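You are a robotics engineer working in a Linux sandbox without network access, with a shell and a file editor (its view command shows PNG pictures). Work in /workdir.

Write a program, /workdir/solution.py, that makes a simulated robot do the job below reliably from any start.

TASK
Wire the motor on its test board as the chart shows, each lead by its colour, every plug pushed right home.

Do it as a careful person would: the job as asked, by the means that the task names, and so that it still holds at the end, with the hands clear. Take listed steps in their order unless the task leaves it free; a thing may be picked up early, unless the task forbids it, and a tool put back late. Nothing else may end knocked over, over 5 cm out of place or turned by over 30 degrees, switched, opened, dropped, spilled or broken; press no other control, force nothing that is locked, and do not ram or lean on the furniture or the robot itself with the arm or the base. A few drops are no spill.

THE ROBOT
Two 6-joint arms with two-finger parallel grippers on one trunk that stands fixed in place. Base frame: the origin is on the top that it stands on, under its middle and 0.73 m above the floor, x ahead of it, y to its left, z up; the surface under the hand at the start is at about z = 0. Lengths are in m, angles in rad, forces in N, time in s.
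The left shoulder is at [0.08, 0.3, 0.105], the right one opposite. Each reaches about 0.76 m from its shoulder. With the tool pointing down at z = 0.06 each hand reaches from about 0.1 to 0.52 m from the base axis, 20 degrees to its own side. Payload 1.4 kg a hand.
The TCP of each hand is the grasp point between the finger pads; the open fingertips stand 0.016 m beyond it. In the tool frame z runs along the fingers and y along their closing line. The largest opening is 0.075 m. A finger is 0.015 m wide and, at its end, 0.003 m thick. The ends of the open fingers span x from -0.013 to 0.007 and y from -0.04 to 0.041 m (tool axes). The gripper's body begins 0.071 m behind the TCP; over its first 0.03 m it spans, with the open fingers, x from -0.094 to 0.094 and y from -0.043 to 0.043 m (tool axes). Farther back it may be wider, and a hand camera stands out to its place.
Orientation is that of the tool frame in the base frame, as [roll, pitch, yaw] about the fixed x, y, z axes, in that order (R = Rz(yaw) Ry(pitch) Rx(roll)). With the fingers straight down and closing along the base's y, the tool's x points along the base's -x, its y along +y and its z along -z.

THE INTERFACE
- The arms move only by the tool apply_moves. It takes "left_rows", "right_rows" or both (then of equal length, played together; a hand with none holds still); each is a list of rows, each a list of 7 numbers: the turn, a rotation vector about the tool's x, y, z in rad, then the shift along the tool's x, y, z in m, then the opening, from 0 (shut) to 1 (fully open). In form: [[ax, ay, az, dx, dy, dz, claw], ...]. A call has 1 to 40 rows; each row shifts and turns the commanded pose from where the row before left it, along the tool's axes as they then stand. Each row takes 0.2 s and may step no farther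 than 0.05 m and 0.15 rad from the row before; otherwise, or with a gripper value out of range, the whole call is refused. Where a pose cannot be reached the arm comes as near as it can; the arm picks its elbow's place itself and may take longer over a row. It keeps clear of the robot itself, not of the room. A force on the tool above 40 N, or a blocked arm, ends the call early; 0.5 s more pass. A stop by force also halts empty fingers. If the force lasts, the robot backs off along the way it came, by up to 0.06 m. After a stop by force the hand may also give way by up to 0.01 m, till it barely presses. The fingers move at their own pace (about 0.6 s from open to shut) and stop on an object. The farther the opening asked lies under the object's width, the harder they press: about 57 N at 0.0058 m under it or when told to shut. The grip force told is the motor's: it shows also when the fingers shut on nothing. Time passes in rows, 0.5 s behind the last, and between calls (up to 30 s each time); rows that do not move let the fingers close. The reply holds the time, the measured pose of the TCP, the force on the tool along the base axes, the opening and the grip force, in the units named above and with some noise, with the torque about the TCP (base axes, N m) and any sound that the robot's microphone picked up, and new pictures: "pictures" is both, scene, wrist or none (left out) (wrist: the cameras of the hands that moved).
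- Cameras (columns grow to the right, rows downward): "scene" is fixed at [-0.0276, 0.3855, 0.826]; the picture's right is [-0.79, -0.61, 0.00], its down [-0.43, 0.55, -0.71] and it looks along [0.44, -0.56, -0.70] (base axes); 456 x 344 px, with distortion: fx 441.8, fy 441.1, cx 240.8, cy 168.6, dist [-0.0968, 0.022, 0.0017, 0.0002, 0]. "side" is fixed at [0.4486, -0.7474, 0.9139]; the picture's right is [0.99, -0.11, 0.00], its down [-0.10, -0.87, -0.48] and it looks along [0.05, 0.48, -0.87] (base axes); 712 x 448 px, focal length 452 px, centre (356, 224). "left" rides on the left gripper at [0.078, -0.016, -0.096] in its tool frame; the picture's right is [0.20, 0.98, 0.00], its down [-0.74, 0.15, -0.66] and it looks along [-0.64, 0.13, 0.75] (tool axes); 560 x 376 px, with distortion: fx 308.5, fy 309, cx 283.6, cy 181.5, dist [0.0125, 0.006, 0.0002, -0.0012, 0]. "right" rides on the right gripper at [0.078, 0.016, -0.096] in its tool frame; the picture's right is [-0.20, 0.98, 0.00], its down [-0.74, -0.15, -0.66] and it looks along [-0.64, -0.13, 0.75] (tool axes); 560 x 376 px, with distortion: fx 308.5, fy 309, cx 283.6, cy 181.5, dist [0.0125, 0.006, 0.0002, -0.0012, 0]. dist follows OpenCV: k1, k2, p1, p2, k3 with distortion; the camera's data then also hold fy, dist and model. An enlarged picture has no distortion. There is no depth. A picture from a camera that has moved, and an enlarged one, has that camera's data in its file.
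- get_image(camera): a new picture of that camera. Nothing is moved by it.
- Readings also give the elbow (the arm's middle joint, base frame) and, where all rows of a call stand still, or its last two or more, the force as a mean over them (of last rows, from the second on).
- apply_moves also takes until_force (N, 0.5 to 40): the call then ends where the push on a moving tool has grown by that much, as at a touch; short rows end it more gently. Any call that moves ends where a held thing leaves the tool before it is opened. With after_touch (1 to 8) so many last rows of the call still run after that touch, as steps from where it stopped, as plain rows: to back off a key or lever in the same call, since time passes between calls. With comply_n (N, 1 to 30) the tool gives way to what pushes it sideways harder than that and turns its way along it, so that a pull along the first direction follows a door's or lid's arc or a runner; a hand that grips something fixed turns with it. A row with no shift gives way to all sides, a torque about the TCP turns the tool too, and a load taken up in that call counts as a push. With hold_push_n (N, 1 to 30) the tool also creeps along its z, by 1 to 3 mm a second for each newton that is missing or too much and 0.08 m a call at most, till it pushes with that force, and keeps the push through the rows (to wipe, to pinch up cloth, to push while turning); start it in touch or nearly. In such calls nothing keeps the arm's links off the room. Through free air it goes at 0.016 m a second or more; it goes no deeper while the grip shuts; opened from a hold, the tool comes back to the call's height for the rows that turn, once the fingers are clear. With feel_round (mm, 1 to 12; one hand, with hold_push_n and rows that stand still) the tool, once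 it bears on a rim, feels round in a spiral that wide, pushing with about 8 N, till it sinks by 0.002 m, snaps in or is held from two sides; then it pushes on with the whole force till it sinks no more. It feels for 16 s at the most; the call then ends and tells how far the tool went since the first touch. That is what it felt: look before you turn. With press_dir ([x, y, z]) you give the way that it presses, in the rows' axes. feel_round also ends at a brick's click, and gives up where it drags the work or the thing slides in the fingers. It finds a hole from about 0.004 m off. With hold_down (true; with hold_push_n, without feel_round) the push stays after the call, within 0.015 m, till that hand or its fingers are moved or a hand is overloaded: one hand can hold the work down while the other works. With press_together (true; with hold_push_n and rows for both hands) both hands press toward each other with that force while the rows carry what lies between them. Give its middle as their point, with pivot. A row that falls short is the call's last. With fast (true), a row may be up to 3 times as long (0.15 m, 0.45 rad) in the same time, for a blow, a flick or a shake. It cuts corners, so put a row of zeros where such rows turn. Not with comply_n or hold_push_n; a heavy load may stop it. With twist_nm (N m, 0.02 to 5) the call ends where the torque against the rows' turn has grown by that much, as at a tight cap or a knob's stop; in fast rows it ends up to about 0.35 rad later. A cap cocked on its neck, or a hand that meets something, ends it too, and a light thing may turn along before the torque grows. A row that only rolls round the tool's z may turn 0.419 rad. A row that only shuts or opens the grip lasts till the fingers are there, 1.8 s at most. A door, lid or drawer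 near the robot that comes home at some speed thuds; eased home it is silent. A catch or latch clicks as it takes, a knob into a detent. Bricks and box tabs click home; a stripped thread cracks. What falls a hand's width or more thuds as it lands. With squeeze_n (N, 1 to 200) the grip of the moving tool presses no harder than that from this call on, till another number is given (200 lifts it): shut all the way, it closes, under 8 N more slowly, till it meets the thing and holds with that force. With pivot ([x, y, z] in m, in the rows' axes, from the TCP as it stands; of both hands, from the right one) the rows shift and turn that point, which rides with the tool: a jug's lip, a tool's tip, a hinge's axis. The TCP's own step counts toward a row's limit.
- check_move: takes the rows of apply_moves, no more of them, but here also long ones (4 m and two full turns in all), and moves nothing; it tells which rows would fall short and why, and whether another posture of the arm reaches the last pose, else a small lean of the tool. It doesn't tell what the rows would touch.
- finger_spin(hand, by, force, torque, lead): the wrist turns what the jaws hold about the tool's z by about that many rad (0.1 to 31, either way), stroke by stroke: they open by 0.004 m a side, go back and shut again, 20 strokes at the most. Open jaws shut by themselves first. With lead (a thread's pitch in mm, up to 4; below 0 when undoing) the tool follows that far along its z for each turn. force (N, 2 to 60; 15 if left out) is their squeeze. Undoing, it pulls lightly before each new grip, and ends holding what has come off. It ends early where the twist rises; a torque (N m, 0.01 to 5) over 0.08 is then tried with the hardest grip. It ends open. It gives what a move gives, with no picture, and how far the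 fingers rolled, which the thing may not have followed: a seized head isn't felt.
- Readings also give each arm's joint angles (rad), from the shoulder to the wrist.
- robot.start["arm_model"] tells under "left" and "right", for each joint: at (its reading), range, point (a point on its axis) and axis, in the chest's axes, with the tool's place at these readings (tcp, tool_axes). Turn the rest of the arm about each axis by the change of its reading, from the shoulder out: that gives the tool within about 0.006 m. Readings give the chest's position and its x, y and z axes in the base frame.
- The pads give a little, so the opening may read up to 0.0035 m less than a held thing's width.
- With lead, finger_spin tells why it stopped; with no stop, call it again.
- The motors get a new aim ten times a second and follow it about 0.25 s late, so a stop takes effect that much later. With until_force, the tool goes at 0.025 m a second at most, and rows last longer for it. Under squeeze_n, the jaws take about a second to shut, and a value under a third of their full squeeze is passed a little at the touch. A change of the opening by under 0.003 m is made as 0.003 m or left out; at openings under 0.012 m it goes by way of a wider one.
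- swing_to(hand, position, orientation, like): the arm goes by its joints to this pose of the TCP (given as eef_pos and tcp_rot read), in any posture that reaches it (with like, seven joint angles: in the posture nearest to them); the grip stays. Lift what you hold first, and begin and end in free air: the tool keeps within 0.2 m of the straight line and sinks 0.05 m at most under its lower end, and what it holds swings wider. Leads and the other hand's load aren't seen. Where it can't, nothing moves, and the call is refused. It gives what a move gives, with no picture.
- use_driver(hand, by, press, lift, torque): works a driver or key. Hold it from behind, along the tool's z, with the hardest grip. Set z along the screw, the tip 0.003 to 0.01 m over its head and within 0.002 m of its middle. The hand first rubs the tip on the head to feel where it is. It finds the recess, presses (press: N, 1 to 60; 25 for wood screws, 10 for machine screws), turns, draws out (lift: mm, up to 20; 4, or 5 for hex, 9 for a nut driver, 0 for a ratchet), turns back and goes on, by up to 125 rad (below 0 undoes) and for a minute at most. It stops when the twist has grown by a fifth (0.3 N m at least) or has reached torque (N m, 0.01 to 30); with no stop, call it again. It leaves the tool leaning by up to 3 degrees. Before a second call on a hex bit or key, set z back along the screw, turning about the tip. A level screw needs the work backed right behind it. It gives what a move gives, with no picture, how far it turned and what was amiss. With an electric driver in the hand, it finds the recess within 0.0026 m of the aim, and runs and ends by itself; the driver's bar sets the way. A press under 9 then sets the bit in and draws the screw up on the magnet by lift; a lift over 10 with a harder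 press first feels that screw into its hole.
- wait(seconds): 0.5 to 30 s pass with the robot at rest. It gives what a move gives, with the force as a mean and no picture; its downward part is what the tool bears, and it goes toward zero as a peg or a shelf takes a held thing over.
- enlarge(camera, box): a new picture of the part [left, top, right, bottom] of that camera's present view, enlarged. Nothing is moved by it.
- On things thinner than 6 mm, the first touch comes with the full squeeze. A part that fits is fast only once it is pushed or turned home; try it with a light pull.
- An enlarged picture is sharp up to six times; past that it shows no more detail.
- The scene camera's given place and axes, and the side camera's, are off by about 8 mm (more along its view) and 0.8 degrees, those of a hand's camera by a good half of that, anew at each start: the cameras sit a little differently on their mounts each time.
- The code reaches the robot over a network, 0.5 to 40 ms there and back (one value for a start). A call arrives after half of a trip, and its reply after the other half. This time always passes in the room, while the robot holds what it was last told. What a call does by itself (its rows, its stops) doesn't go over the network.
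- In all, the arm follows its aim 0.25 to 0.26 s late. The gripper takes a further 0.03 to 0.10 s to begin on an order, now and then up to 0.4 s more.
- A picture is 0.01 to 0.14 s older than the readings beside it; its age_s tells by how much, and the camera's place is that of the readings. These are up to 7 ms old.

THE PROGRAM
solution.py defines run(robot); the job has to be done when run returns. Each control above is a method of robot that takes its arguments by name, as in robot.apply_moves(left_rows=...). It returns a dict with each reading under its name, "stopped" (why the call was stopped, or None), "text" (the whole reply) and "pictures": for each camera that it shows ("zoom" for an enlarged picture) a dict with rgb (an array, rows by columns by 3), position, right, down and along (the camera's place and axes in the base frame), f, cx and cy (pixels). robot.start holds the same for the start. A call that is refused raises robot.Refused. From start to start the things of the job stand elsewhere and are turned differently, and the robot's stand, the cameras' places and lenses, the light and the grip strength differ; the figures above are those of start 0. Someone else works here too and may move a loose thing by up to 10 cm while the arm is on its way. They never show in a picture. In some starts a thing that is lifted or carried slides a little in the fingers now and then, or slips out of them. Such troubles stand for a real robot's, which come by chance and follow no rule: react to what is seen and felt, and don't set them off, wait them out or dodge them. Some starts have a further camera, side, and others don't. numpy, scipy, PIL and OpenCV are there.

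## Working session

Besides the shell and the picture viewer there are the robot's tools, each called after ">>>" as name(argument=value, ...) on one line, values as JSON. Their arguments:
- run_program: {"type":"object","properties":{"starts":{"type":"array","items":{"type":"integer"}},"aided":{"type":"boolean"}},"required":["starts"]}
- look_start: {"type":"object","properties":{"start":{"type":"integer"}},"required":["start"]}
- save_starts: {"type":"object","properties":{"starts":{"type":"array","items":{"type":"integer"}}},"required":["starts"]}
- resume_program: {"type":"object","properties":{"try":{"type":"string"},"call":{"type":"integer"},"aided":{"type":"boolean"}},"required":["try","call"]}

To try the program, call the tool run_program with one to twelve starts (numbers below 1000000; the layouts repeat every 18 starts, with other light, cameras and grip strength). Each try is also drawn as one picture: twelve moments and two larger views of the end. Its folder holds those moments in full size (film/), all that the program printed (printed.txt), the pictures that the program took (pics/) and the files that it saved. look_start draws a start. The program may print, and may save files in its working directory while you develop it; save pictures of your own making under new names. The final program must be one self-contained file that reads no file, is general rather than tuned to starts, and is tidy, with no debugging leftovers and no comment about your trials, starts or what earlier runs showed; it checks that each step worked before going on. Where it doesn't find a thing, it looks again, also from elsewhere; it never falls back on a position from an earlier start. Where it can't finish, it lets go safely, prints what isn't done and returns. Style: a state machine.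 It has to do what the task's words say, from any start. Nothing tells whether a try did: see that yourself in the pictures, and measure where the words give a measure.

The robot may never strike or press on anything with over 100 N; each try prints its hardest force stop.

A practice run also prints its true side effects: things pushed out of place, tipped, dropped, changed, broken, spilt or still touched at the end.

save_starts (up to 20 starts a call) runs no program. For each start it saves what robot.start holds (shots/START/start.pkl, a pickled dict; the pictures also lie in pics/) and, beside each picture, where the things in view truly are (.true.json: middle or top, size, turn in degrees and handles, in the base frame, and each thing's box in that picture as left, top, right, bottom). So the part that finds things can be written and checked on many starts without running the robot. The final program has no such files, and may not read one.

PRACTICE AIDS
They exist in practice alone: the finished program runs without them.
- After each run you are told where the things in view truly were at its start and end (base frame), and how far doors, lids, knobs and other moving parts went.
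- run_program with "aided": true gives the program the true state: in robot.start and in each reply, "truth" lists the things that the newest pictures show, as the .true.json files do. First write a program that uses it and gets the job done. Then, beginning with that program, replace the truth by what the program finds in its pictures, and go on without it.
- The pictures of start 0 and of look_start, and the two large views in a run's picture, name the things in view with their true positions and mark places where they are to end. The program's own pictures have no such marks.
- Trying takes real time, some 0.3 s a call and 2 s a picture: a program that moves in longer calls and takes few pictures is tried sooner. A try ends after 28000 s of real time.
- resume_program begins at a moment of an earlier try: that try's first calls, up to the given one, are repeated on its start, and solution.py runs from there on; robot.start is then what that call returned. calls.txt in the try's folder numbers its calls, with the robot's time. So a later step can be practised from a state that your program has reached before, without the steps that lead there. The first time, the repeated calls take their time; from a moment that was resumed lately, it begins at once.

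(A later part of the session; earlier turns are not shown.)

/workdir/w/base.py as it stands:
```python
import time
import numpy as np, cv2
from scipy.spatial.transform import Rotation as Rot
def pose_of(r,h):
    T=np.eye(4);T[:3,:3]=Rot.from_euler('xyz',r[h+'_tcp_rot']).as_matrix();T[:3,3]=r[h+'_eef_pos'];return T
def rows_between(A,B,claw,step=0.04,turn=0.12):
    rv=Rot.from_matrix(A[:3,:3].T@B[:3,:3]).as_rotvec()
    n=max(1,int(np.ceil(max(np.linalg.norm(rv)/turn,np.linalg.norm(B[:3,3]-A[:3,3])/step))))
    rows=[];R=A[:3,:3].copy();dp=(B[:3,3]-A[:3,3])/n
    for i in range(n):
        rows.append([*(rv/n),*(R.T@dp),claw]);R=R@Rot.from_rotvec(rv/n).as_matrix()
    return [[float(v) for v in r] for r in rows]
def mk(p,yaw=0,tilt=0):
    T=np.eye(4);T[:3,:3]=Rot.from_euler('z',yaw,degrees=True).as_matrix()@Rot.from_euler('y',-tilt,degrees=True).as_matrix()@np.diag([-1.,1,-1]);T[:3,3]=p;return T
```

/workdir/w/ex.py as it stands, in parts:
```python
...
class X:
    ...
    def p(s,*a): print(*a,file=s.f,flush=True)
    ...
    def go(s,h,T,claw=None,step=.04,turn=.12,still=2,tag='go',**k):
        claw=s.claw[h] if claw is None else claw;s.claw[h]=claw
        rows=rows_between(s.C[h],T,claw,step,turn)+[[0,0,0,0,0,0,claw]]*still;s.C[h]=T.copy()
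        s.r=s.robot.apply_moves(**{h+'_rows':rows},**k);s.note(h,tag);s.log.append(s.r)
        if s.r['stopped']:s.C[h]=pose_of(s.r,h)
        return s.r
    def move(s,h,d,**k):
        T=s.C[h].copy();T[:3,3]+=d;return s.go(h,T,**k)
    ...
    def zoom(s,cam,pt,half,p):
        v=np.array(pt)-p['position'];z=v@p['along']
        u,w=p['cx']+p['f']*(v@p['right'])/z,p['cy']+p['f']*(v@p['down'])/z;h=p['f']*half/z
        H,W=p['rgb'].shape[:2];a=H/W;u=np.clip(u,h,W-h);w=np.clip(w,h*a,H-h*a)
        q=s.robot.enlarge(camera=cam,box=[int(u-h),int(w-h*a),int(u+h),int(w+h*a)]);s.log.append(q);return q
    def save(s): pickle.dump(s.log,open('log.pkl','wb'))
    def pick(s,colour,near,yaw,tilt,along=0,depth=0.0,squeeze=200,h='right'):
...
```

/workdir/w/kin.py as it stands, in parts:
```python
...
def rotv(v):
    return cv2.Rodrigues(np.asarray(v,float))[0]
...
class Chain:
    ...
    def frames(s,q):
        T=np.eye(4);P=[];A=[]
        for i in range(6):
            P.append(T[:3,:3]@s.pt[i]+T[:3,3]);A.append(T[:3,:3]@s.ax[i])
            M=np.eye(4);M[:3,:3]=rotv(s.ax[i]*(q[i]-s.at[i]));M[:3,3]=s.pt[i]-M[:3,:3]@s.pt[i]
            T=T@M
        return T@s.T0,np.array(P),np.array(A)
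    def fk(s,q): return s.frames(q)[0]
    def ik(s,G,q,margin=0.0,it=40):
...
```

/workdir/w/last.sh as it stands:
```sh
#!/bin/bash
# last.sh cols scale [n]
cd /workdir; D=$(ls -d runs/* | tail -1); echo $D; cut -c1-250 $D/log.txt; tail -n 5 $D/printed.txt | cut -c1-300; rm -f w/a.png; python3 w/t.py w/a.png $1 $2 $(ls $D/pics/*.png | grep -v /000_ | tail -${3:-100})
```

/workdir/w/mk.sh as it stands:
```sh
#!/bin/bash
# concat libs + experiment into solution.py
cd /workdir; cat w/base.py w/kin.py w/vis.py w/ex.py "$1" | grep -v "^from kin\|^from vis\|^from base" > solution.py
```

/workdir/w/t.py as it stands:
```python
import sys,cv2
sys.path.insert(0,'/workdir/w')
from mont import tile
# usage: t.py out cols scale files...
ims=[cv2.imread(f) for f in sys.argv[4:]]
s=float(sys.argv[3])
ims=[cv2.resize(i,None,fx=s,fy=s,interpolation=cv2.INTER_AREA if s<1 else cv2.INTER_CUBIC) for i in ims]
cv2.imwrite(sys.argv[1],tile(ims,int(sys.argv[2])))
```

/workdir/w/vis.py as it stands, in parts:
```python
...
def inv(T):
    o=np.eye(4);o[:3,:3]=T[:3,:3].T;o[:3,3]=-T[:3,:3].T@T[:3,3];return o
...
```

View /workdir/w/a.png

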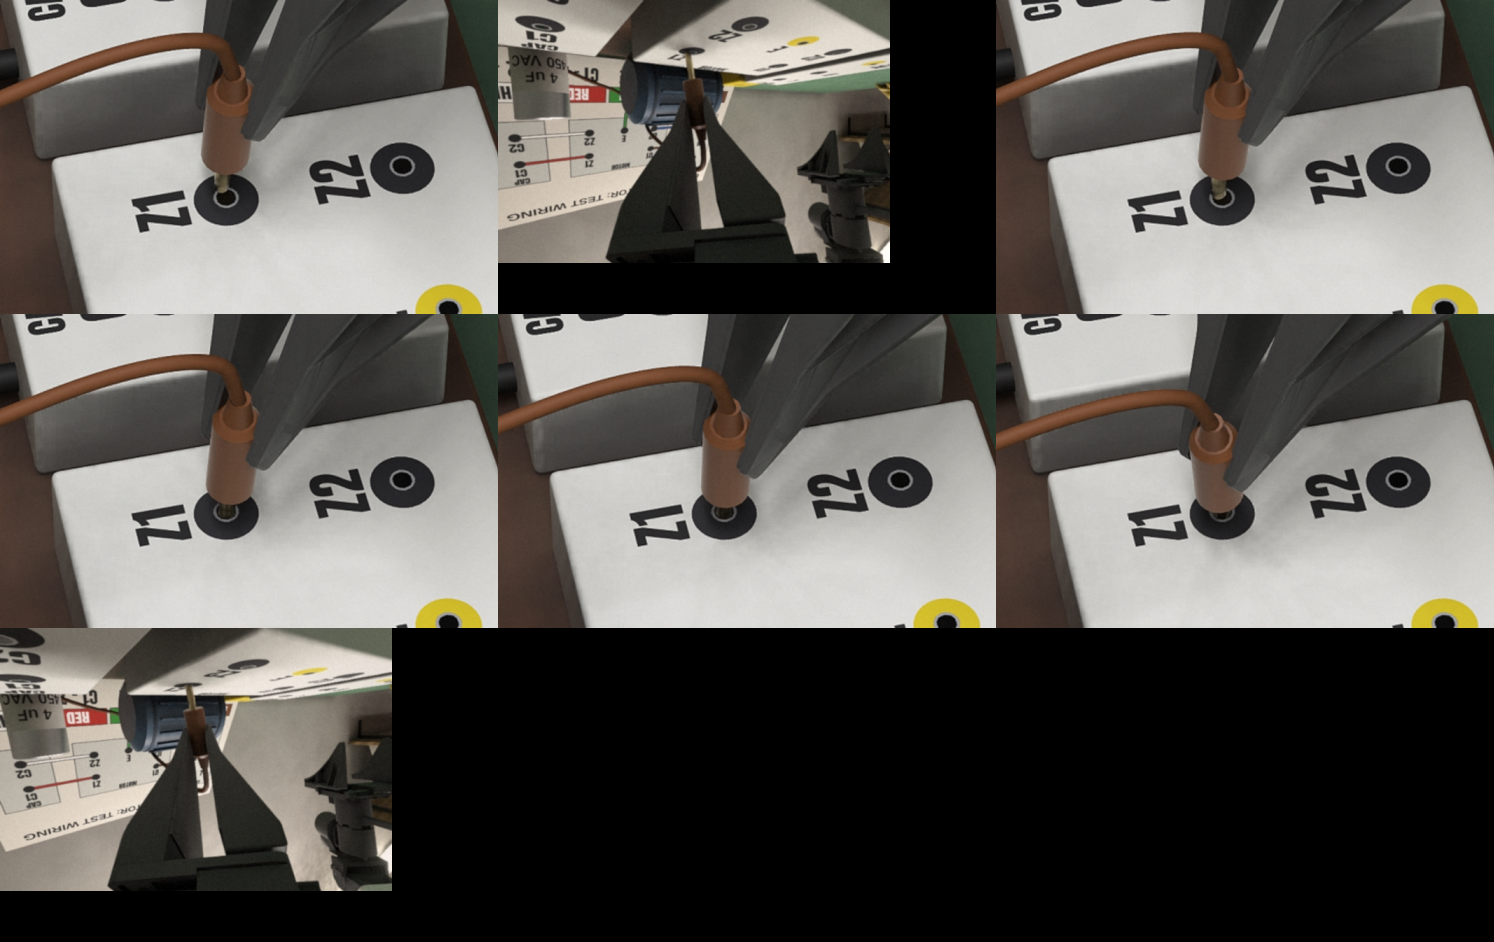

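```bash
cd /workdir; cat > w/k2.py <<'E'
import sys,pickle,re;sys.path.insert(0,'w')
from vis import *;from kin import *;from base import *
np.set_printoptions(precision=3,suppress=True,linewidth=170)
d=pickle.load(open('shots/13/start.pkl','rb'));c=Chain(d['arm_model']['right'],np.array(d['chest position']))
L=[r for r in pickle.load(open('runs/007_start13/log.pkl','rb')) if 'right_eef_pos' in r and 'zoom' not in r['pictures']]
lines=[l for l in open('runs/007_start13/log.txt') if l.startswith('go')]
for r,l in zip(L,lines):
    v=[np.array(s.split(),float) for s in re.findall(r'\[([^\]]*)\]',l)[:3]]
    T=pose_of(r,'right');C=T.copy();C[:3,3]-=v[1]/1000;C[:3,:3]=rotv(-np.radians(v[2]))@T[:3,:3]
    q=np.array(r['right_joint angles'])[c.USED];qc,e=c.ik(C,q);qm,_=c.ik(T,q)
    _,P,A=c.frames(q);J=np.vstack([np.cross(A,T[:3,3]-P).T,A.T])
    tau=J.T@np.r_[r['right_contact_force'],r['right_wrist_torque']]
    print('dq',qm-qc,'tau',tau.round(2),r['right_wrist_torque'])
print(L[-1]['text'][-700:])
L=pickle.load(open('runs/006_start13/log.pkl','rb'))
print([r['stopped'] for r in L if r['stopped']])
E
python3 w/k2.py | cut -c1-400
```

```text
dq [-0.002  0.008 -0.005 -0.001 -0.001 -0.002] tau [-0.3  -0.57 -0.67 -0.25  0.14 -0.04] [-0.06, 0.04, 0.01]
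dq [-0.004  0.014 -0.005 -0.01   0.001 -0.004] tau [ 0.01 -0.34 -0.71 -0.38 -0.01 -0.01] [-0.02, 0.0, 0.04]
dq [-0.003  0.021 -0.007 -0.016  0.008 -0.003] tau [-0.17 -0.3  -0.62 -0.33  0.08 -0.05] [-0.03, -0.03, 0.03]
dq [-0.003  0.025 -0.008 -0.02   0.006 -0.001] tau [ 0.03  0.26 -0.1  -0.16 -0.09  0.02] [0.02, 0.01, 0.04]
dq [-0.003  0.025 -0.007 -0.02   0.006 -0.001] tau [-0.21 -0.18 -0.65 -0.41  0.11 -0.01] [0.0, -0.07, -0.02]
dq [-0.001  0.016 -0.013 -0.007  0.008 -0.001] tau [ 0.24 -0.57 -0.9  -0.43 -0.08  0.06] [-0.02, 0.04, -0.01]
dq [-0.     0.008 -0.013 -0.008  0.011 -0.003] tau [ 0.16 -1.04 -0.98 -0.32  0.02 -0.08] [-0.08, 0.02, 0.08]
dq [ 0.     0.004 -0.012 -0.018  0.012 -0.   ] tau [ 0.33 -0.47 -0.49 -0.17 -0.08  0.02] [-0.05, 0.03, -0.01]
dq [ 0.001 -0.003 -0.01  -0.02   0.011  0.004] tau [ 0.11 -0.15 -0.39 -0.23 -0.06  0.01] [0.02, -0.01, 0.03]
dq [-0.    -0.009 -0.015 -0.013  0.009  0.002] tau [ 0.18 -1.   -0.64 -0.11  0.07 -0.06] [-0.08, 0.0, 0.01]
dq [ 0.002 -0.015 -0.019 -0.006  0.018  0.004] tau [ 0.34 -2.64 -1.79 -0.39  0.17 -0.04] [-0.16, 0.13, -0.02]
dq [ 0.006 -0.02  -0.024  0.     0.029  0.005] tau [ 1.   -2.79 -1.62 -0.27 -0.01 -0.03] [-0.13, 0.08, 0.0]
dq [ 0.005 -0.027 -0.023 -0.006  0.031  0.004] tau [ 0.55 -2.88 -1.58 -0.25  0.21 -0.04] [-0.12, 0.07, -0.05]
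dq [ 0.006 -0.034 -0.022 -0.012  0.038  0.005] tau [ 0.65 -3.44 -1.84 -0.25  0.26 -0.07] [-0.19, 0.11, -0.06]
dq [ 0.005 -0.041 -0.028 -0.003  0.038  0.004] tau [ 0.43 -3.46 -2.05 -0.4   0.32 -0.11] [-0.19, 0.08, -0.02]
dq [ 0.007 -0.048 -0.026 -0.011  0.045  0.006] tau [ 0.62 -3.74 -1.99 -0.33  0.31 -0.09] [-0.18, 0.1, -0.04]
dq [ 0.007 -0.05  -0.029 -0.019  0.05   0.002] tau [ 0.73 -3.95 -2.13 -0.43  0.31 -0.11] [-0.16, 0.06, -0.02]
dq [ 0.007 -0.05  -0.029 -0.019  0.05   0.002] tau [ 0.72 -3.77 -1.9  -0.32  0.32 -0.11] [-0.17, 0.06, -0.04]
que: [-0.01, 0.0, 0.01]
left_finger_gap: 0.075
left_gripper_force: 0.0
left_joint angles: [-0.56, 0.059, 0.0, 1.691, 1.232, 1.576, -0.026]
left_elbow: [0.0899, 0.3191, 0.3692]
right_eef_pos: [0.2443, 0.0894, 0.0949]
right_tcp_rot: [3.094, 1.024, -2.503]
right_contact_force: [-4.5, -5.4, 9.9]
right_mean force: [-3.6, -5.11, 9.94]
right_wrist_torque: [-0.17, 0.06, -0.04]
right_finger_gap: 0.0105
right_gripper_force: 58.3
right_joint angles: [1.279, 0.065, 0.0, 2.18, -0.045, 2.063, 0.36]
right_elbow: [0.071, -0.264, 0.3681]
right joints allow a turn about the tool's z of: [1.745, -2.443]
chest position: [0.0, 0.0001, 0.1049]
chest axes: [[1.0, 0.0, 0.0001], [0.0, 1.0, 0.0], [-0.0001, 0.0, 1.0]]
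["stopped in row 11 (right hand): the force on the tool changed by as much as was asked; the commanded pose now lies on the row's line, as far along as the tool got"]
```

```bash
cd /workdir; python3 - <<'E'
import pickle,json
d=pickle.load(open('shots/13/start.pkl','rb'))
open('w/model.py','w').write('MODEL='+repr(d['arm_model'])+'\n')
E
cat >> w/ex.py <<'E'
KP=np.array([80,80,80,15,10,10.])
def chain(h): return Chain(MODEL[h],np.array([0,0,.105]))
def qof(r,h): return np.array(r[h+'_joint angles'])[Chain.USED]
def pushed(c,q,F,at):
    T,P,A=c.frames(q);J=np.cross(A,at-P);return q+(J@F)/KP
E
sed -i 's#w/ex.py#w/model.py w/ex.py#' w/mk.sh
cat > w/e1.py <<'E'
def run(robot):
    x=X(robot);P=robot.get_image(camera='side')['pictures'];c=chain('right')
    def plug():
        q=x.zoom('side',[.257,.084,.06],.06,P['side'])
        t=max([t for t in q['truth'] if t['name']=='brown plug'],key=lambda t:t['centre'][2]);x.p(t['centre'],t['tilt'],t['yaw']);return np.array(t['centre']),t['tilt']
    def rot(v):
        T=x.C['right'].copy();T[:3,:3]=rotv(np.radians(v))@T[:3,:3];x.go('right',T)
    obs=[]
    for v in([0,0,0],[10,0,0],[-10,10,0],[-10,-10,0],[10,-10,0],[0,10,0]):
        rot(v);obs.append((pose_of(x.r,'right')[:3,:3],plug()[1]))
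    from scipy.optimize import least_squares
    f=least_squares(lambda d:[np.degrees(np.arccos(-(R@d)[2]/np.linalg.norm(d)))-t for R,t in obs]+[np.linalg.norm(d)-1],[.8,0,.6]);d=f.x/np.linalg.norm(f.x);x.p('d',d,f.fun)
    for i in range(5):
        e=np.cross(pose_of(x.r,'right')[:3,:3]@d,[0,0,-1]);p,_=plug()
        T=x.C['right'].copy();T[:3,:3]=rotv(e)@T[:3,:3];T[:3,3]+=np.array([.257,.084,.081])-p;x.go('right',T,still=3)
    plug()
    q0=qof(x.r,'right');T0=c.fk(q0);qc,_=c.ik(x.C['right']@inv(pose_of(x.r,'right'))@T0,q0)
    for dz,F in((.006,0),(.008,4),(.008,8),(.012,12),(.016,16),(.02,20),(.022,25)):
        T=T0.copy();T[2,3]-=dz;q,_=c.ik(T,q0);n=pushed(c,q,np.array([0,0,-F]),T[:3,3]+T[:3,2]*.012)+(qc-q0)*0
        prev=c.fk(qc);qc=n;x.go('right',x.C['right']@inv(prev)@c.fk(qc),step=.004,turn=.02,still=4,tag=f'F{F}');plug()
    x.save()
E
w/mk.sh w/e1.py
```

```text
(no output)
```

>>> resume_program(try="006_start13", call=14, aided=true)

```text
start 13: the program ran to its end; ended at 60 s after 38 calls; force stops 0; side effects: tb brown lead b is still touched; picture: runs/008_start13/film.png
truly, at the start (base frame, m): brown lead middle [0.406, -0.268, 0.002]; brown plug middle [0.396, -0.154, 0.006], turned 2.0 degrees; brown plug middle [0.432, -0.157, 0.006], turned -2.0 degrees; blue lead middle [0.194, -0.201, 0.003]; blue plug middle [0.134, -0.103, 0.006], turned 23.0 degrees; blue plug middle [0.167, -0.09, 0.006], turned 21.0 degrees; green lead middle [0.532, -0.261, 0.002]; green plug middle [0.486, -0.156, 0.006], turned 21.0 degrees; green plug middle [0.52, -0.147, 0.006], turned 17.0 degrees; red lead middle [0.359, -0.196, 0.002]; red plug middle [0.343, -0.082, 0.006], turned 62.0 degrees; red plug middle [0.379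, -0.083, 0.006], turned 173.0 degrees; white lead middle [0.239, -0.214, 0.003]; white plug middle [0.227, -0.1, 0.006], turned 1.0 degrees; white plug middle [0.262, -0.102, 0.006], turned -3.0 degrees; motor test board middle [0.292, 0.136, 0.048], turned -90.0 degrees
truly, at the end (base frame, m): brown lead middle [0.36, 0.056, 0.07]; brown plug middle [0.39, -0.09, 0.008], turned -10.0 degrees; brown plug middle [0.257, 0.084, 0.061], turned -155.0 degrees; blue lead middle [0.194, -0.201, 0.003]; blue plug middle [0.134, -0.103, 0.006], turned 23.0 degrees; green lead middle [0.532, -0.261, 0.002]; green plug middle [0.486, -0.156, 0.006], turned 21.0 degrees; green plug middle [0.52, -0.147, 0.006], turned 17.0 degrees; red lead middle [0.359, -0.196, 0.002]; red plug middle [0.343, -0.082, 0.006], turned 13.0 degrees; red plug middle [0.379, -0.083, 0.006], turned 178.0 degrees; white lead middle [0.239, -0.214, 0.003]; white plug middle [0.262, -0.102, 0.006], turned -3.0 degrees; motor test board middle [0.292, 0.136, 0.048], turned -90.0 degrees; wiring chart middle [0.563, 0.134, 0.133], turned -88.0 degrees
```

```bash
cd /workdir; w/last.sh 4 0.5 8
```

```text
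runs/008_start13
go 25.3 [0.2555 0.0831 0.1091] err [0. 0. 0.] [0. 0. 0.] F [0.2, -0.2, 0.6] gap 0.0105 58.0 None []
[0.271, 0.084, 0.084] 8 -152.0
go 26.6 [0.2567 0.084  0.1048] err [ 1.2  0.9 -4.3] [-1.3 -0.8 -0.9] F [0.7, 1.3, 0.4] gap 0.0105 57.9 None []
[0.271, 0.088, 0.08] 2 -152.0
go 28.2 [0.2559 0.0821 0.1095] err [ 0.4 -1.   0.4] [ 0.9 -1.5 -0.6] F [-0.3, -0.9, -0.7] gap 0.0105 58.0 None []
[0.267, 0.084, 0.084] 11 -153.0
go 29.7 [0.2547 0.0823 0.108 ] err [-0.8 -0.8 -1.1] [ 1.5  0.2 -0.7] F [-0.4, -2.1, -1.6] gap 0.0105 58.7 None []
[0.27, 0.081, 0.084] 17 -155.0
go 31.3 [0.2551 0.0848 0.1031] err [-0.4  1.7 -6. ] [-0.2  0.8 -0.3] F [0.7, -0.6, -0.8] gap 0.0105 58.2 None []
[0.273, 0.086, 0.08] 13 -154.0
go 32.7 [0.2569 0.0813 0.1017] err [ 1.4 -1.8 -7.4] [-0.2 -1.4 -0.9] F [0.6, -0.2, -1.9] gap 0.0105 58.1 None []
[0.271, 0.082, 0.077] 9 -155.0
d [ 0.8403 -0.119   0.5289] [ 0.5132 -0.2449 -0.3547 -0.1396 -0.0273 -0.1387  0.    ]
[0.271, 0.082, 0.077] 9 -155.0
go 34.3 [0.2453 0.0842 0.1057] err [ 3.8 -0.9 -7.4] [-1.7 -0.6 -0.9] F [0.3, 1.5, 1.7] gap 0.0105 57.5 None []
[0.261, 0.086, 0.08] 2 -155.0
go 35.7 [0.2411 0.0823 0.1066] err [ 3.6 -0.8 -7.5] [-1.5 -0.3 -0.8] F [0.1, 2.2, -0.3] gap 0.0105 57.8 None []
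[0.257, 0.085, 0.081] 0 -155.0
go 37.0 [0.241  0.0819 0.1059] err [ 3.5 -0.2 -8.2] [-1.2 -0.2 -0.9] F [1.3, 1.6, 0.3] gap 0.0105 57.1 None []
[0.257, 0.085, 0.08] 0 -155.0
go 38.4 [0.2409 0.082  0.1076] err [ 3.4  0.9 -7.5] [-0.6 -0.1 -0.8] F [1.0, 1.8, 0.6] gap 0.0105 58.3 None []
[0.257, 0.085, 0.082] 1 -155.0
go 39.7 [0.2398 0.0825 0.1074] err [ 2.3  2.4 -6.7] [-0.1  0.  -0.8] F [0.0, 0.9, -0.6] gap 0.0105 57.9 None []
[0.256, 0.085, 0.082] 1 -155.0
F0 41.9 [0.2408 0.0849 0.1087] err [1.  2.4 7.2] [ 1.  -0.3  0.1] F [-0.7, -0.2, 0.6] gap 0.0105 58.4 None []
[0.257, 0.088, 0.084] 1 -155.0
F4 44.9 [0.2395 0.0816 0.0969] err [ 5.9 11.5 21.2] [ 4.3 -2.  -0.7] F [-0.1, -1.4, 3.0] gap 0.0105 57.7 None []
[0.257, 0.084, 0.073] 0 -155.0
F8 47.6 [0.2389 0.0817 0.0947] err [12.1 25.6 41.4] [ 9.  -4.  -1.3] F [-0.5, -0.1, 5.9] gap 0.0105 57.5 None []
[0.257, 0.084, 0.072] 0 -155.0
F12 50.6 [0.2379 0.082  0.088 ] err [18.5 41.8 59.3] [13.6 -5.9 -1.6] F [-1.2, -0.8, 10.2] gap 0.0105 58.2 None []
[0.257, 0.084, 0.066] 0 -155.0
F16 53.5 [0.2372 0.081  0.0807] err [25.6 58.1 74.8] [17.7 -7.9 -2.3] F [-1.0, -1.4, 14.5] gap 0.0105 58.1 None ['heard: snap']
[0.257, 0.084, 0.061] 0 -155.0
F20 56.5 [0.2363 0.0797 0.075 ] err [33.  75.5 90. ] [ 21.9 -10.1  -2.8] F [-3.0, -3.2, 19.7] gap 0.0105 57.5 None []
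[0.257, 0.084, 0.061] 0 -155.0
F25 59.7 [0.2354 0.0789 0.0717] err [ 42.9  99.2 107.3] [ 27.4 -12.7  -3.2] F [-2.5, -4.0, 23.6] gap 0.0105 57.8 None []
[0.257, 0.084, 0.061] 0 -155.0
```

View /workdir/w/a.png

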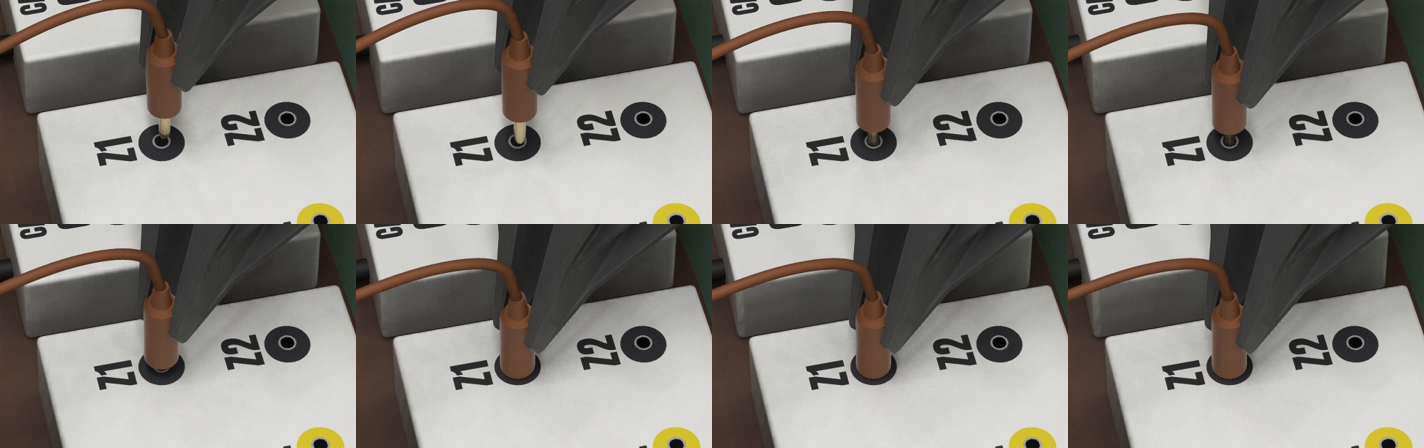

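```bash
cd /workdir; cat > w/e1.py <<'E'
def run(robot):
    x=X(robot);P=robot.start['pictures'];c=chain('right');h='right'
    def plug(at,half=.09):
        q=x.zoom('side',at,half,P['side'])
        t=[t for t in q['truth'] if t['name']=='brown plug']
        if t:t=max(t,key=lambda t:t['centre'][2]);x.p('   plug',t['centre'],t['tilt'],t['yaw'])
    x.go('left',mk([0.3,0.45,0.14],30,10))
    x.go('right',mk([0.43,-0.157,0.1],-90,0))
    x.pick('brown',[.432,-.157],-90,0,along=-.006,squeeze=15)
    x.move('right',[0,0,.12],pictures='wrist')
    at=np.array([.44,-.06,0]);yaw=45;L=.037;e=np.array([np.cos(np.radians(yaw)),np.sin(np.radians(yaw)),0])
    def pose(beta,phi,dz=0):
        T=mk([0,0,0],yaw,beta);f=np.radians(phi);d=np.sin(f)*e-[0,0,np.cos(f)]
        T[:3,3]=at-L*d-.011*T[:3,2]+[0,0,dz];return T
    x.go(h,pose(30,-28,.12))
    x.go(h,pose(62,-28,.02),pictures='wrist');plug(at+[0,0,.04])
    q=qof(x.r,h);off=inv(c.fk(q))@pose_of(x.r,h)
    def press(beta,phi,F):
        nonlocal q
        T=pose(beta,phi);q,err=c.ik(T,q);x.go(h,c.fk(pushed(c,q,np.array([0,0,-F]),at)),step=.006,turn=.04,still=1,tag=f'{beta} {phi} {F} {err:.3f} '+str(T[:3,3]));plug(at+[0,0,.04])
    for a in((62,-28,2),(62,-28,6),(62,-14,6),(62,0,6),(46,0,6),(30,0,6),(15,0,6),(15,0,0)):press(*a)
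    x.move(h,[0,0,.03],squeeze_n=200,still=5,pictures='wrist');plug(at+[0,0,.07])
    x.log.append(robot.enlarge(camera='right',box=[190,60,400,200]))
    x.save()
E
w/mk.sh w/e1.py
```

```text
(no output)
```

>>> run_program(starts=[13], aided=true)

```text
start 13: the program ran to its end; ended at 41 s after 30 calls; force stops 0; side effects: tb brown lead b is still touched; picture: runs/009_start13/film.png
truly, at the start (base frame, m): brown lead middle [0.406, -0.268, 0.002]; brown plug middle [0.396, -0.154, 0.006], turned 2.0 degrees; brown plug middle [0.432, -0.157, 0.006], turned -2.0 degrees; blue lead middle [0.194, -0.201, 0.003]; blue plug middle [0.134, -0.103, 0.006], turned 23.0 degrees; blue plug middle [0.167, -0.09, 0.006], turned 21.0 degrees; green lead middle [0.532, -0.261, 0.002]; green plug middle [0.486, -0.156, 0.006], turned 21.0 degrees; green plug middle [0.52, -0.147, 0.006], turned 17.0 degrees; red lead middle [0.359, -0.196, 0.002]; red plug middle [0.343, -0.082, 0.006], turned 62.0 degrees; red plug middle [0.379, -0.083, 0.006], turned 173.0 degrees; white lead middle [0.239, -0.214, 0.003]; white plug middle [0.227, -0.1, 0.006], turned 1.0 degrees; white plug middle [0.262, -0.102, 0.006], turned -3.0 degrees; motor test board middle [0.292, 0.136, 0.048], turned -90.0 degrees
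truly, at the end (base frame, m): brown lead middle [0.516, -0.108, 0.053]; brown plug middle [0.404, -0.134, 0.006], turned -83.0 degrees; brown plug middle [0.442, -0.068, 0.056], turned 175.0 degrees; blue lead middle [0.194, -0.201, 0.003]; blue plug middle [0.134, -0.103, 0.006], turned 23.0 degrees; blue plug middle [0.167, -0.09, 0.006], turned 21.0 degrees; green lead middle [0.532, -0.261, 0.002]; green plug middle [0.486, -0.156, 0.006], turned 20.0 degrees; green plug middle [0.52, -0.147, 0.006], turned 17.0 degrees; red lead middle [0.358, -0.196, 0.003]; red plug middle [0.343, -0.083, 0.006], turned 63.0 degrees; red plug middle [0.379, -0.083, 0.006], turned 0.0 degrees; white lead middle [0.239, -0.214, 0.003]; white plug middle [0.227, -0.1, 0.006], turned 1.0 degrees; white plug middle [0.262, -0.102, 0.006], turned -3.0 degrees; wiring chart middle [0.563, 0.134, 0.133], turned -88.0 degrees
```

```bash
cd /workdir; w/last.sh 4 0.6 14
```

```text
runs/009_start13
go 2.0 [0.2986 0.4518 0.1401] err [-1.4  1.8  0.1] [-0.   1.   0.6] F [1.4, 0.7, 1.7] gap 0.075 0.1 None []
go 5.7 [ 0.4306 -0.1579  0.0975] err [ 0.6 -0.9 -2.5] [0.4 0.8 0.6] F [1.5, -0.6, 0.6] gap 0.075 0.1 None []
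go 6.8 [ 0.432  -0.1575  0.0797] err [ 0.  -0.5  3.7] [0.5 0.3 0.4] F [0.7, 0.3, 0.7] gap 0.0336 0.0 None []
[(array([ 0.4361, -0.1575,  0.006 ]), array([0.1736, 0.9848, 0.    ]), 1.8984613418579102), (array([ 0.4001, -0.1515,  0.006 ]), array([0.1736, 0.9848, 0.    ]), 1.896875023841858)]
go 8.4 [ 0.4348 -0.1588  0.0439] err [-0.3  4.1  7.9] [ 0.7 -0.5  0.1] F [0.0, -0.7, 0.8] gap 0.0336 0.1 None []
[(array([ 0.4361, -0.1591,  0.006 ]), array([0.1736, 0.9848, 0.    ]), 1.8752564191818237), (array([ 0.4001, -0.1521,  0.006 ]), array([0.1736, 0.9848, 0.    ]), 1.8220906257629395)]
go 9.8 [ 0.4366 -0.1637  0.0369] err [1.3 5.4 8.9] [ 0.7 -0.8 -0.4] F [0.0, -0.6, 0.7] gap 0.0336 0.0 None []
touch 12.9 [ 0.4372 -0.1646  0.0178] err [ 1.9  4.5 14.8] [ 0.7 -0.7 -0.2] F [-0.9, 0.1, 4.5] gap 0.0336 0.1 None []
go 16.5 [ 0.4375 -0.1647  0.0177] err [ 2.2  4.4 14.7] [ 0.9 -0.8  0. ] F [-0.6, 0.9, 6.3] gap 0.0108 23.1 None []
go 18.0 [ 0.4339 -0.1647  0.1155] err [-1.4  4.4 -7.5] [0.3 1.1 0.2] F [-0.4, -0.5, -1.4] gap 0.0108 22.8 None []
go 22.9 [ 0.4455 -0.0564  0.152 ] err [ -2.9  -4.8 -10.2] [-1.3  1.7 -1.3] F [-0.6, 1.0, -0.2] gap 0.0108 23.4 None []
go 24.9 [ 0.444  -0.0545  0.0564] err [-1.4  0.1 -1.4] [-1.   0.   0.1] F [0.4, 0.3, 0.8] gap 0.0108 22.3 None []
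   plug [0.451, -0.053, 0.039] 36 -148.0
62 -28 2 0.000 [ 0.4454 -0.0546  0.0378] 26.9 [ 0.442  -0.0564  0.0401] err [ 2.9  2.1 14.6] [ 0.  -1.5  0.1] F [-1.7, 0.2, 6.1] gap 0.0108 22.7 None []
   plug [0.449, -0.055, 0.023] 37 -148.0
62 -28 6 0.000 [ 0.4454 -0.0546  0.0378] 28.6 [ 0.4414 -0.0565  0.0383] err [15.9 10.5 36.4] [ 2.5 -5.7  0.4] F [0.1, -0.1, 11.2] gap 0.0108 22.7 None []
   plug [0.449, -0.055, 0.023] 37 -148.0
62 -14 6 0.000 [ 0.4395 -0.0605  0.0411] 29.8 [ 0.4409 -0.0579  0.0409] err [21.9 15.3 36.3] [ 3.  -6.7  0.5] F [0.6, 1.6, 9.9] gap 0.0108 22.5 None []
   plug [0.449, -0.056, 0.025] 36 -149.0
62 0 6 0.000 [ 0.4331 -0.0669  0.0422] 31.0 [ 0.4375 -0.061   0.0441] err [25.5 18.9 38.8] [ 3.9 -8.   0.5] F [2.8, 3.1, 7.2] gap 0.0108 22.9 None []
   plug [0.446, -0.059, 0.028] 34 -148.0
46 0 6 0.000 [ 0.4344 -0.0656  0.0446] 33.1 [ 0.4274 -0.0688  0.0336] err [12.6  9.8 19.2] [ 3.5 -4.1  0.1] F [-0.1, 0.3, 1.6] gap 0.0108 23.2 None []
   plug [0.433, -0.072, 0.018] 52 -151.0
30 0 6 0.000 [ 0.4361 -0.0639  0.0465] 35.3 [ 0.4195 -0.0738  0.0265] err [-1.8  0.1  3.3] [ 1.2 -0.6 -0.4] F [-1.3, -0.7, 0.1] gap 0.0108 22.7 None []
   plug [0.422, -0.08, 0.012] 71 -163.0
15 0 6 0.000 [ 0.438  -0.062   0.0476] 37.3 [ 0.4294 -0.0682  0.0333] err [-0.2 -0.8  4.7] [ 1.1 -0.4 -0.4] F [-2.6, -1.1, 0.1] gap 0.0108 22.7 None []
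   plug [0.43, -0.076, 0.021] 84 168.0
15 0 0 0.000 [ 0.438  -0.062   0.0476] 38.8 [ 0.4333 -0.0655  0.039 ] err [-4.7 -3.5 -8.6] [-0.3  1.7 -0.4] F [-0.6, -0.5, 0.0] gap 0.0108 22.3 None []
   plug [0.434, -0.073, 0.025] 83 170.0
go 40.6 [ 0.4407 -0.0612  0.0702] err [ 2.7  0.8 -7.4] [ 0.6  0.4 -0.3] F [1.2, 1.1, 0.4] gap 0.0105 52.3 None []
   plug [0.442, -0.068, 0.056] 82 175.0
```

View /workdir/w/a.png

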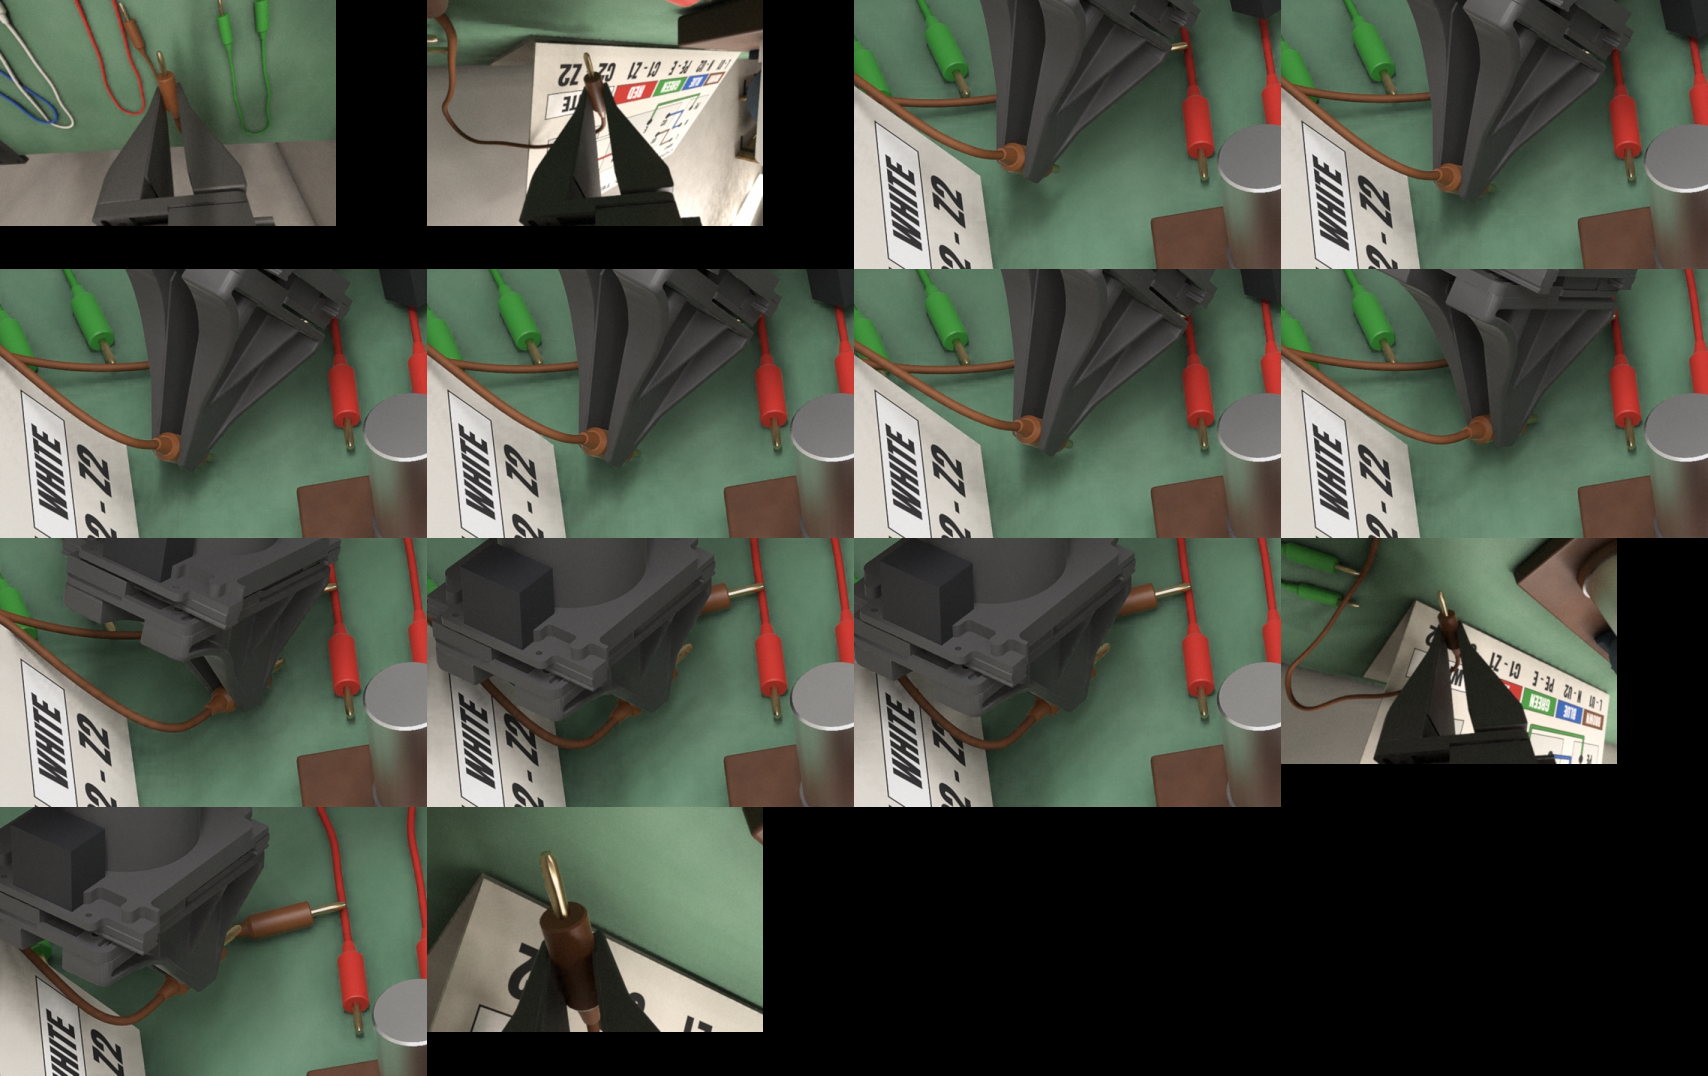

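```bash
cd /workdir; cat > w/e1.py <<'E'
def run(robot):
    x=X(robot);P=robot.get_image(camera='side')['pictures'];c=chain('right');h='right'
    def plug(at,half=.09):
        q=x.zoom('side',at,half,P['side'])
        t=[t for t in q['truth'] if t['name']=='brown plug']
        if t:t=max(t,key=lambda t:t['centre'][2]);x.p('   plug',t['centre'],t['tilt'],t['yaw']);return np.array(t['centre'])
    at=np.array([.357,.014,.09]);yaw=70;L=.037;e=np.array([np.cos(np.radians(yaw)),np.sin(np.radians(yaw)),0])
    def pose(beta,phi,dz=0):
        T=mk([0,0,0],yaw,beta);f=np.radians(phi);d=np.sin(f)*e-[0,0,np.cos(f)]
        T[:3,3]=at-L*d-.011*T[:3,2]+[0,0,dz];return T
    x.go(h,mk([.38,-.1,.18],0,20))
    x.go(h,pose(60,0,.06))
    x.go(h,pose(92,0,.02),pictures='wrist');plug(at+[0,0,.04])
    q=qof(x.r,h)
    def press(beta,phi,F,dz=0):
        nonlocal q
        T=pose(beta,phi,dz);q,err=c.ik(T,q);x.go(h,c.fk(pushed(c,q,np.array([0,0,-F]),at)),step=.006,turn=.04,still=1,tag=f'{beta} {phi} {F} {err:.3f} '+str(T[:3,3]));plug(at+[0,0,.04])
    for a in((92,0,2),(92,0,6),(80,0,6),(70,0,6),(55,0,6),(40,0,6),(25,0,6),(10,0,6),(10,0,0)):press(*a)
    x.move(h,[0,0,.03],squeeze_n=200,still=5,pictures='wrist');plug(at+[0,0,.07])
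    x.log.append(robot.enlarge(camera='right',box=[190,60,400,200]))
    x.save()
E
w/mk.sh w/e1.py
```

```text
(no output)
```

>>> resume_program(try="009_start13", call=8, aided=true)

```text
start 13: the program ran to its end; ended at 45 s after 26 calls; force stops 0; side effects: tb brown lead b is still touched; picture: runs/010_start13/film.png
truly, at the start (base frame, m): brown lead middle [0.406, -0.268, 0.002]; brown plug middle [0.396, -0.154, 0.006], turned 2.0 degrees; brown plug middle [0.432, -0.157, 0.006], turned -2.0 degrees; blue lead middle [0.194, -0.201, 0.003]; blue plug middle [0.134, -0.103, 0.006], turned 23.0 degrees; blue plug middle [0.167, -0.09, 0.006], turned 21.0 degrees; green lead middle [0.532, -0.261, 0.002]; green plug middle [0.486, -0.156, 0.006], turned 21.0 degrees; green plug middle [0.52, -0.147, 0.006], turned 17.0 degrees; red lead middle [0.359, -0.196, 0.002]; red plug middle [0.343, -0.082, 0.006], turned 62.0 degrees; red plug middle [0.379, -0.083, 0.006], turned 173.0 degrees; white lead middle [0.239, -0.214, 0.003]; white plug middle [0.227, -0.1, 0.006], turned 1.0 degrees; white plug middle [0.262, -0.102, 0.006], turned -3.0 degrees; motor test board middle [0.292, 0.136, 0.048], turned -90.0 degrees
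truly, at the end (base frame, m): brown lead middle [0.409, 0.053, 0.044]; brown plug middle [0.406, -0.081, 0.006], turned -14.0 degrees; brown plug middle [0.363, 0.002, 0.143], turned -173.0 degrees; blue lead middle [0.194, -0.201, 0.003]; blue plug middle [0.134, -0.103, 0.006], turned 23.0 degrees; blue plug middle [0.167, -0.09, 0.006], turned 21.0 degrees; green lead middle [0.532, -0.261, 0.002]; green plug middle [0.486, -0.156, 0.006], turned 21.0 degrees; green plug middle [0.52, -0.147, 0.006], turned 17.0 degrees; red lead middle [0.359, -0.196, 0.002]; red plug middle [0.343, -0.082, 0.006], turned 9.0 degrees; red plug middle [0.379, -0.083, 0.006], turned 177.0 degrees; white lead middle [0.239, -0.214, 0.003]; white plug middle [0.227, -0.1, 0.006], turned 1.0 degrees; white plug middle [0.262, -0.102, 0.006], turned -3.0 degrees; motor test board middle [0.292, 0.136, 0.048], turned -90.0 degrees
```

```bash
cd /workdir; w/last.sh 4 0.55 14
```

```text
runs/010_start13
go 21.8 [ 0.3797 -0.1027  0.1785] err [-0.3 -2.7 -1.5] [-0.6  0.8 -0.6] F [2.0, 1.2, 0.6] gap 0.0108 23.2 None []
go 25.1 [ 0.3535 -0.0001  0.1908] err [-0.2 -5.1 -1.7] [-1.3  0.4 -1. ] F [0.8, 1.1, 1.0] gap 0.0108 23.3 None []
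go 27.1 [ 0.3562 -0.0006  0.1547] err [ 3.  -4.3  8.1] [-0.5 -1.6 -0.5] F [0.2, 0.4, 1.0] gap 0.0108 22.8 None []
   plug [0.367, 0.012, 0.14] 6 -119.0
92 0 2 0.000 [0.3532 0.0037 0.1266] 29.1 [0.3542 0.0007 0.1298] err [ 3.9 -1.3 16.1] [ 0.6 -3.  -0.3] F [0.6, 0.5, 1.8] gap 0.0108 21.9 None []
   plug [0.366, 0.012, 0.115] 6 -119.0
92 0 6 0.000 [0.3532 0.0037 0.1266] 30.8 [ 0.3542 -0.0003  0.1284] err [10.9  1.8 39.9] [ 3.5 -7.9 -0.2] F [-0.3, 0.0, 4.7] gap 0.0108 23.0 None []
   plug [0.366, 0.012, 0.115] 6 -119.0
80 0 6 0.000 [0.3533 0.0038 0.1289] 32.8 [0.3539 0.0009 0.1303] err [12.3  6.8 40.9] [ 5.2 -8.1  1.1] F [0.8, 2.1, 4.4] gap 0.0108 22.6 None []
   plug [0.365, 0.01, 0.115] 14 -119.0
70 0 6 0.000 [0.3535 0.0043 0.1308] 34.6 [0.3558 0.0034 0.1308] err [14.7 11.5 38.4] [ 5.7 -7.5  1.5] F [0.5, 1.9, 3.5] gap 0.0108 22.8 None []
   plug [0.365, 0.011, 0.113] 24 -120.0
55 0 6 0.000 [0.3539 0.0055 0.1333] 36.7 [ 0.3451 -0.0103  0.1118] err [ 3.2 -1.6 12. ] [ 1.8 -2.3 -0.1] F [-1.6, -0.4, 0.7] gap 0.0108 22.6 None []
   plug [0.352, -0.01, 0.093] 45 -124.0
40 0 6 0.000 [0.3546 0.0074 0.1354] 38.9 [ 0.3454 -0.0115  0.1148] err [ 0.7 -6.   6.1] [ 1.  -0.7 -0.3] F [-1.2, -1.6, -0.5] gap 0.0108 22.9 None []
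   plug [0.351, -0.014, 0.097] 60 -129.0
25 0 6 0.000 [0.3554 0.0096 0.137 ] 40.9 [ 0.3492 -0.0036  0.123 ] err [ 0.1 -5.1  6.7] [ 0.8 -1.1 -0.5] F [-1.4, -1.0, -0.7] gap 0.0108 22.8 None []
   plug [0.354, -0.009, 0.107] 74 -142.0
10 0 6 0.000 [0.3563 0.0122 0.1378] 42.9 [0.3567 0.007  0.1301] err [ 2.4 -3.7  9.2] [ 1.1 -1.3  0.3] F [-1.3, -2.1, -0.8] gap 0.0108 22.2 None []
   plug [0.361, 0.0, 0.116] 87 -179.0
10 0 0 0.000 [0.3563 0.0122 0.1378] 44.2 [0.3563 0.0065 0.1318] err [-0.  -5.7 -6. ] [-1.3  0.4  0.3] F [1.1, -0.7, -0.8] gap 0.0108 23.4 None []
   plug [0.361, 0.0, 0.117] 87 178.0
go 45.0 [0.3589 0.0086 0.1573] err [  2.6  -3.6 -10.5] [ 0.9 -1.7  0.3] F [-1.2, -0.9, -2.5] gap 0.0105 51.7 None ['right hand out of reach, approached as far as the arm can: row 1 (row 1: joint 4 at its end (1 is at the shoulder); short by 0.017 m a
   plug [0.363, 0.002, 0.143] 85 -173.0
```

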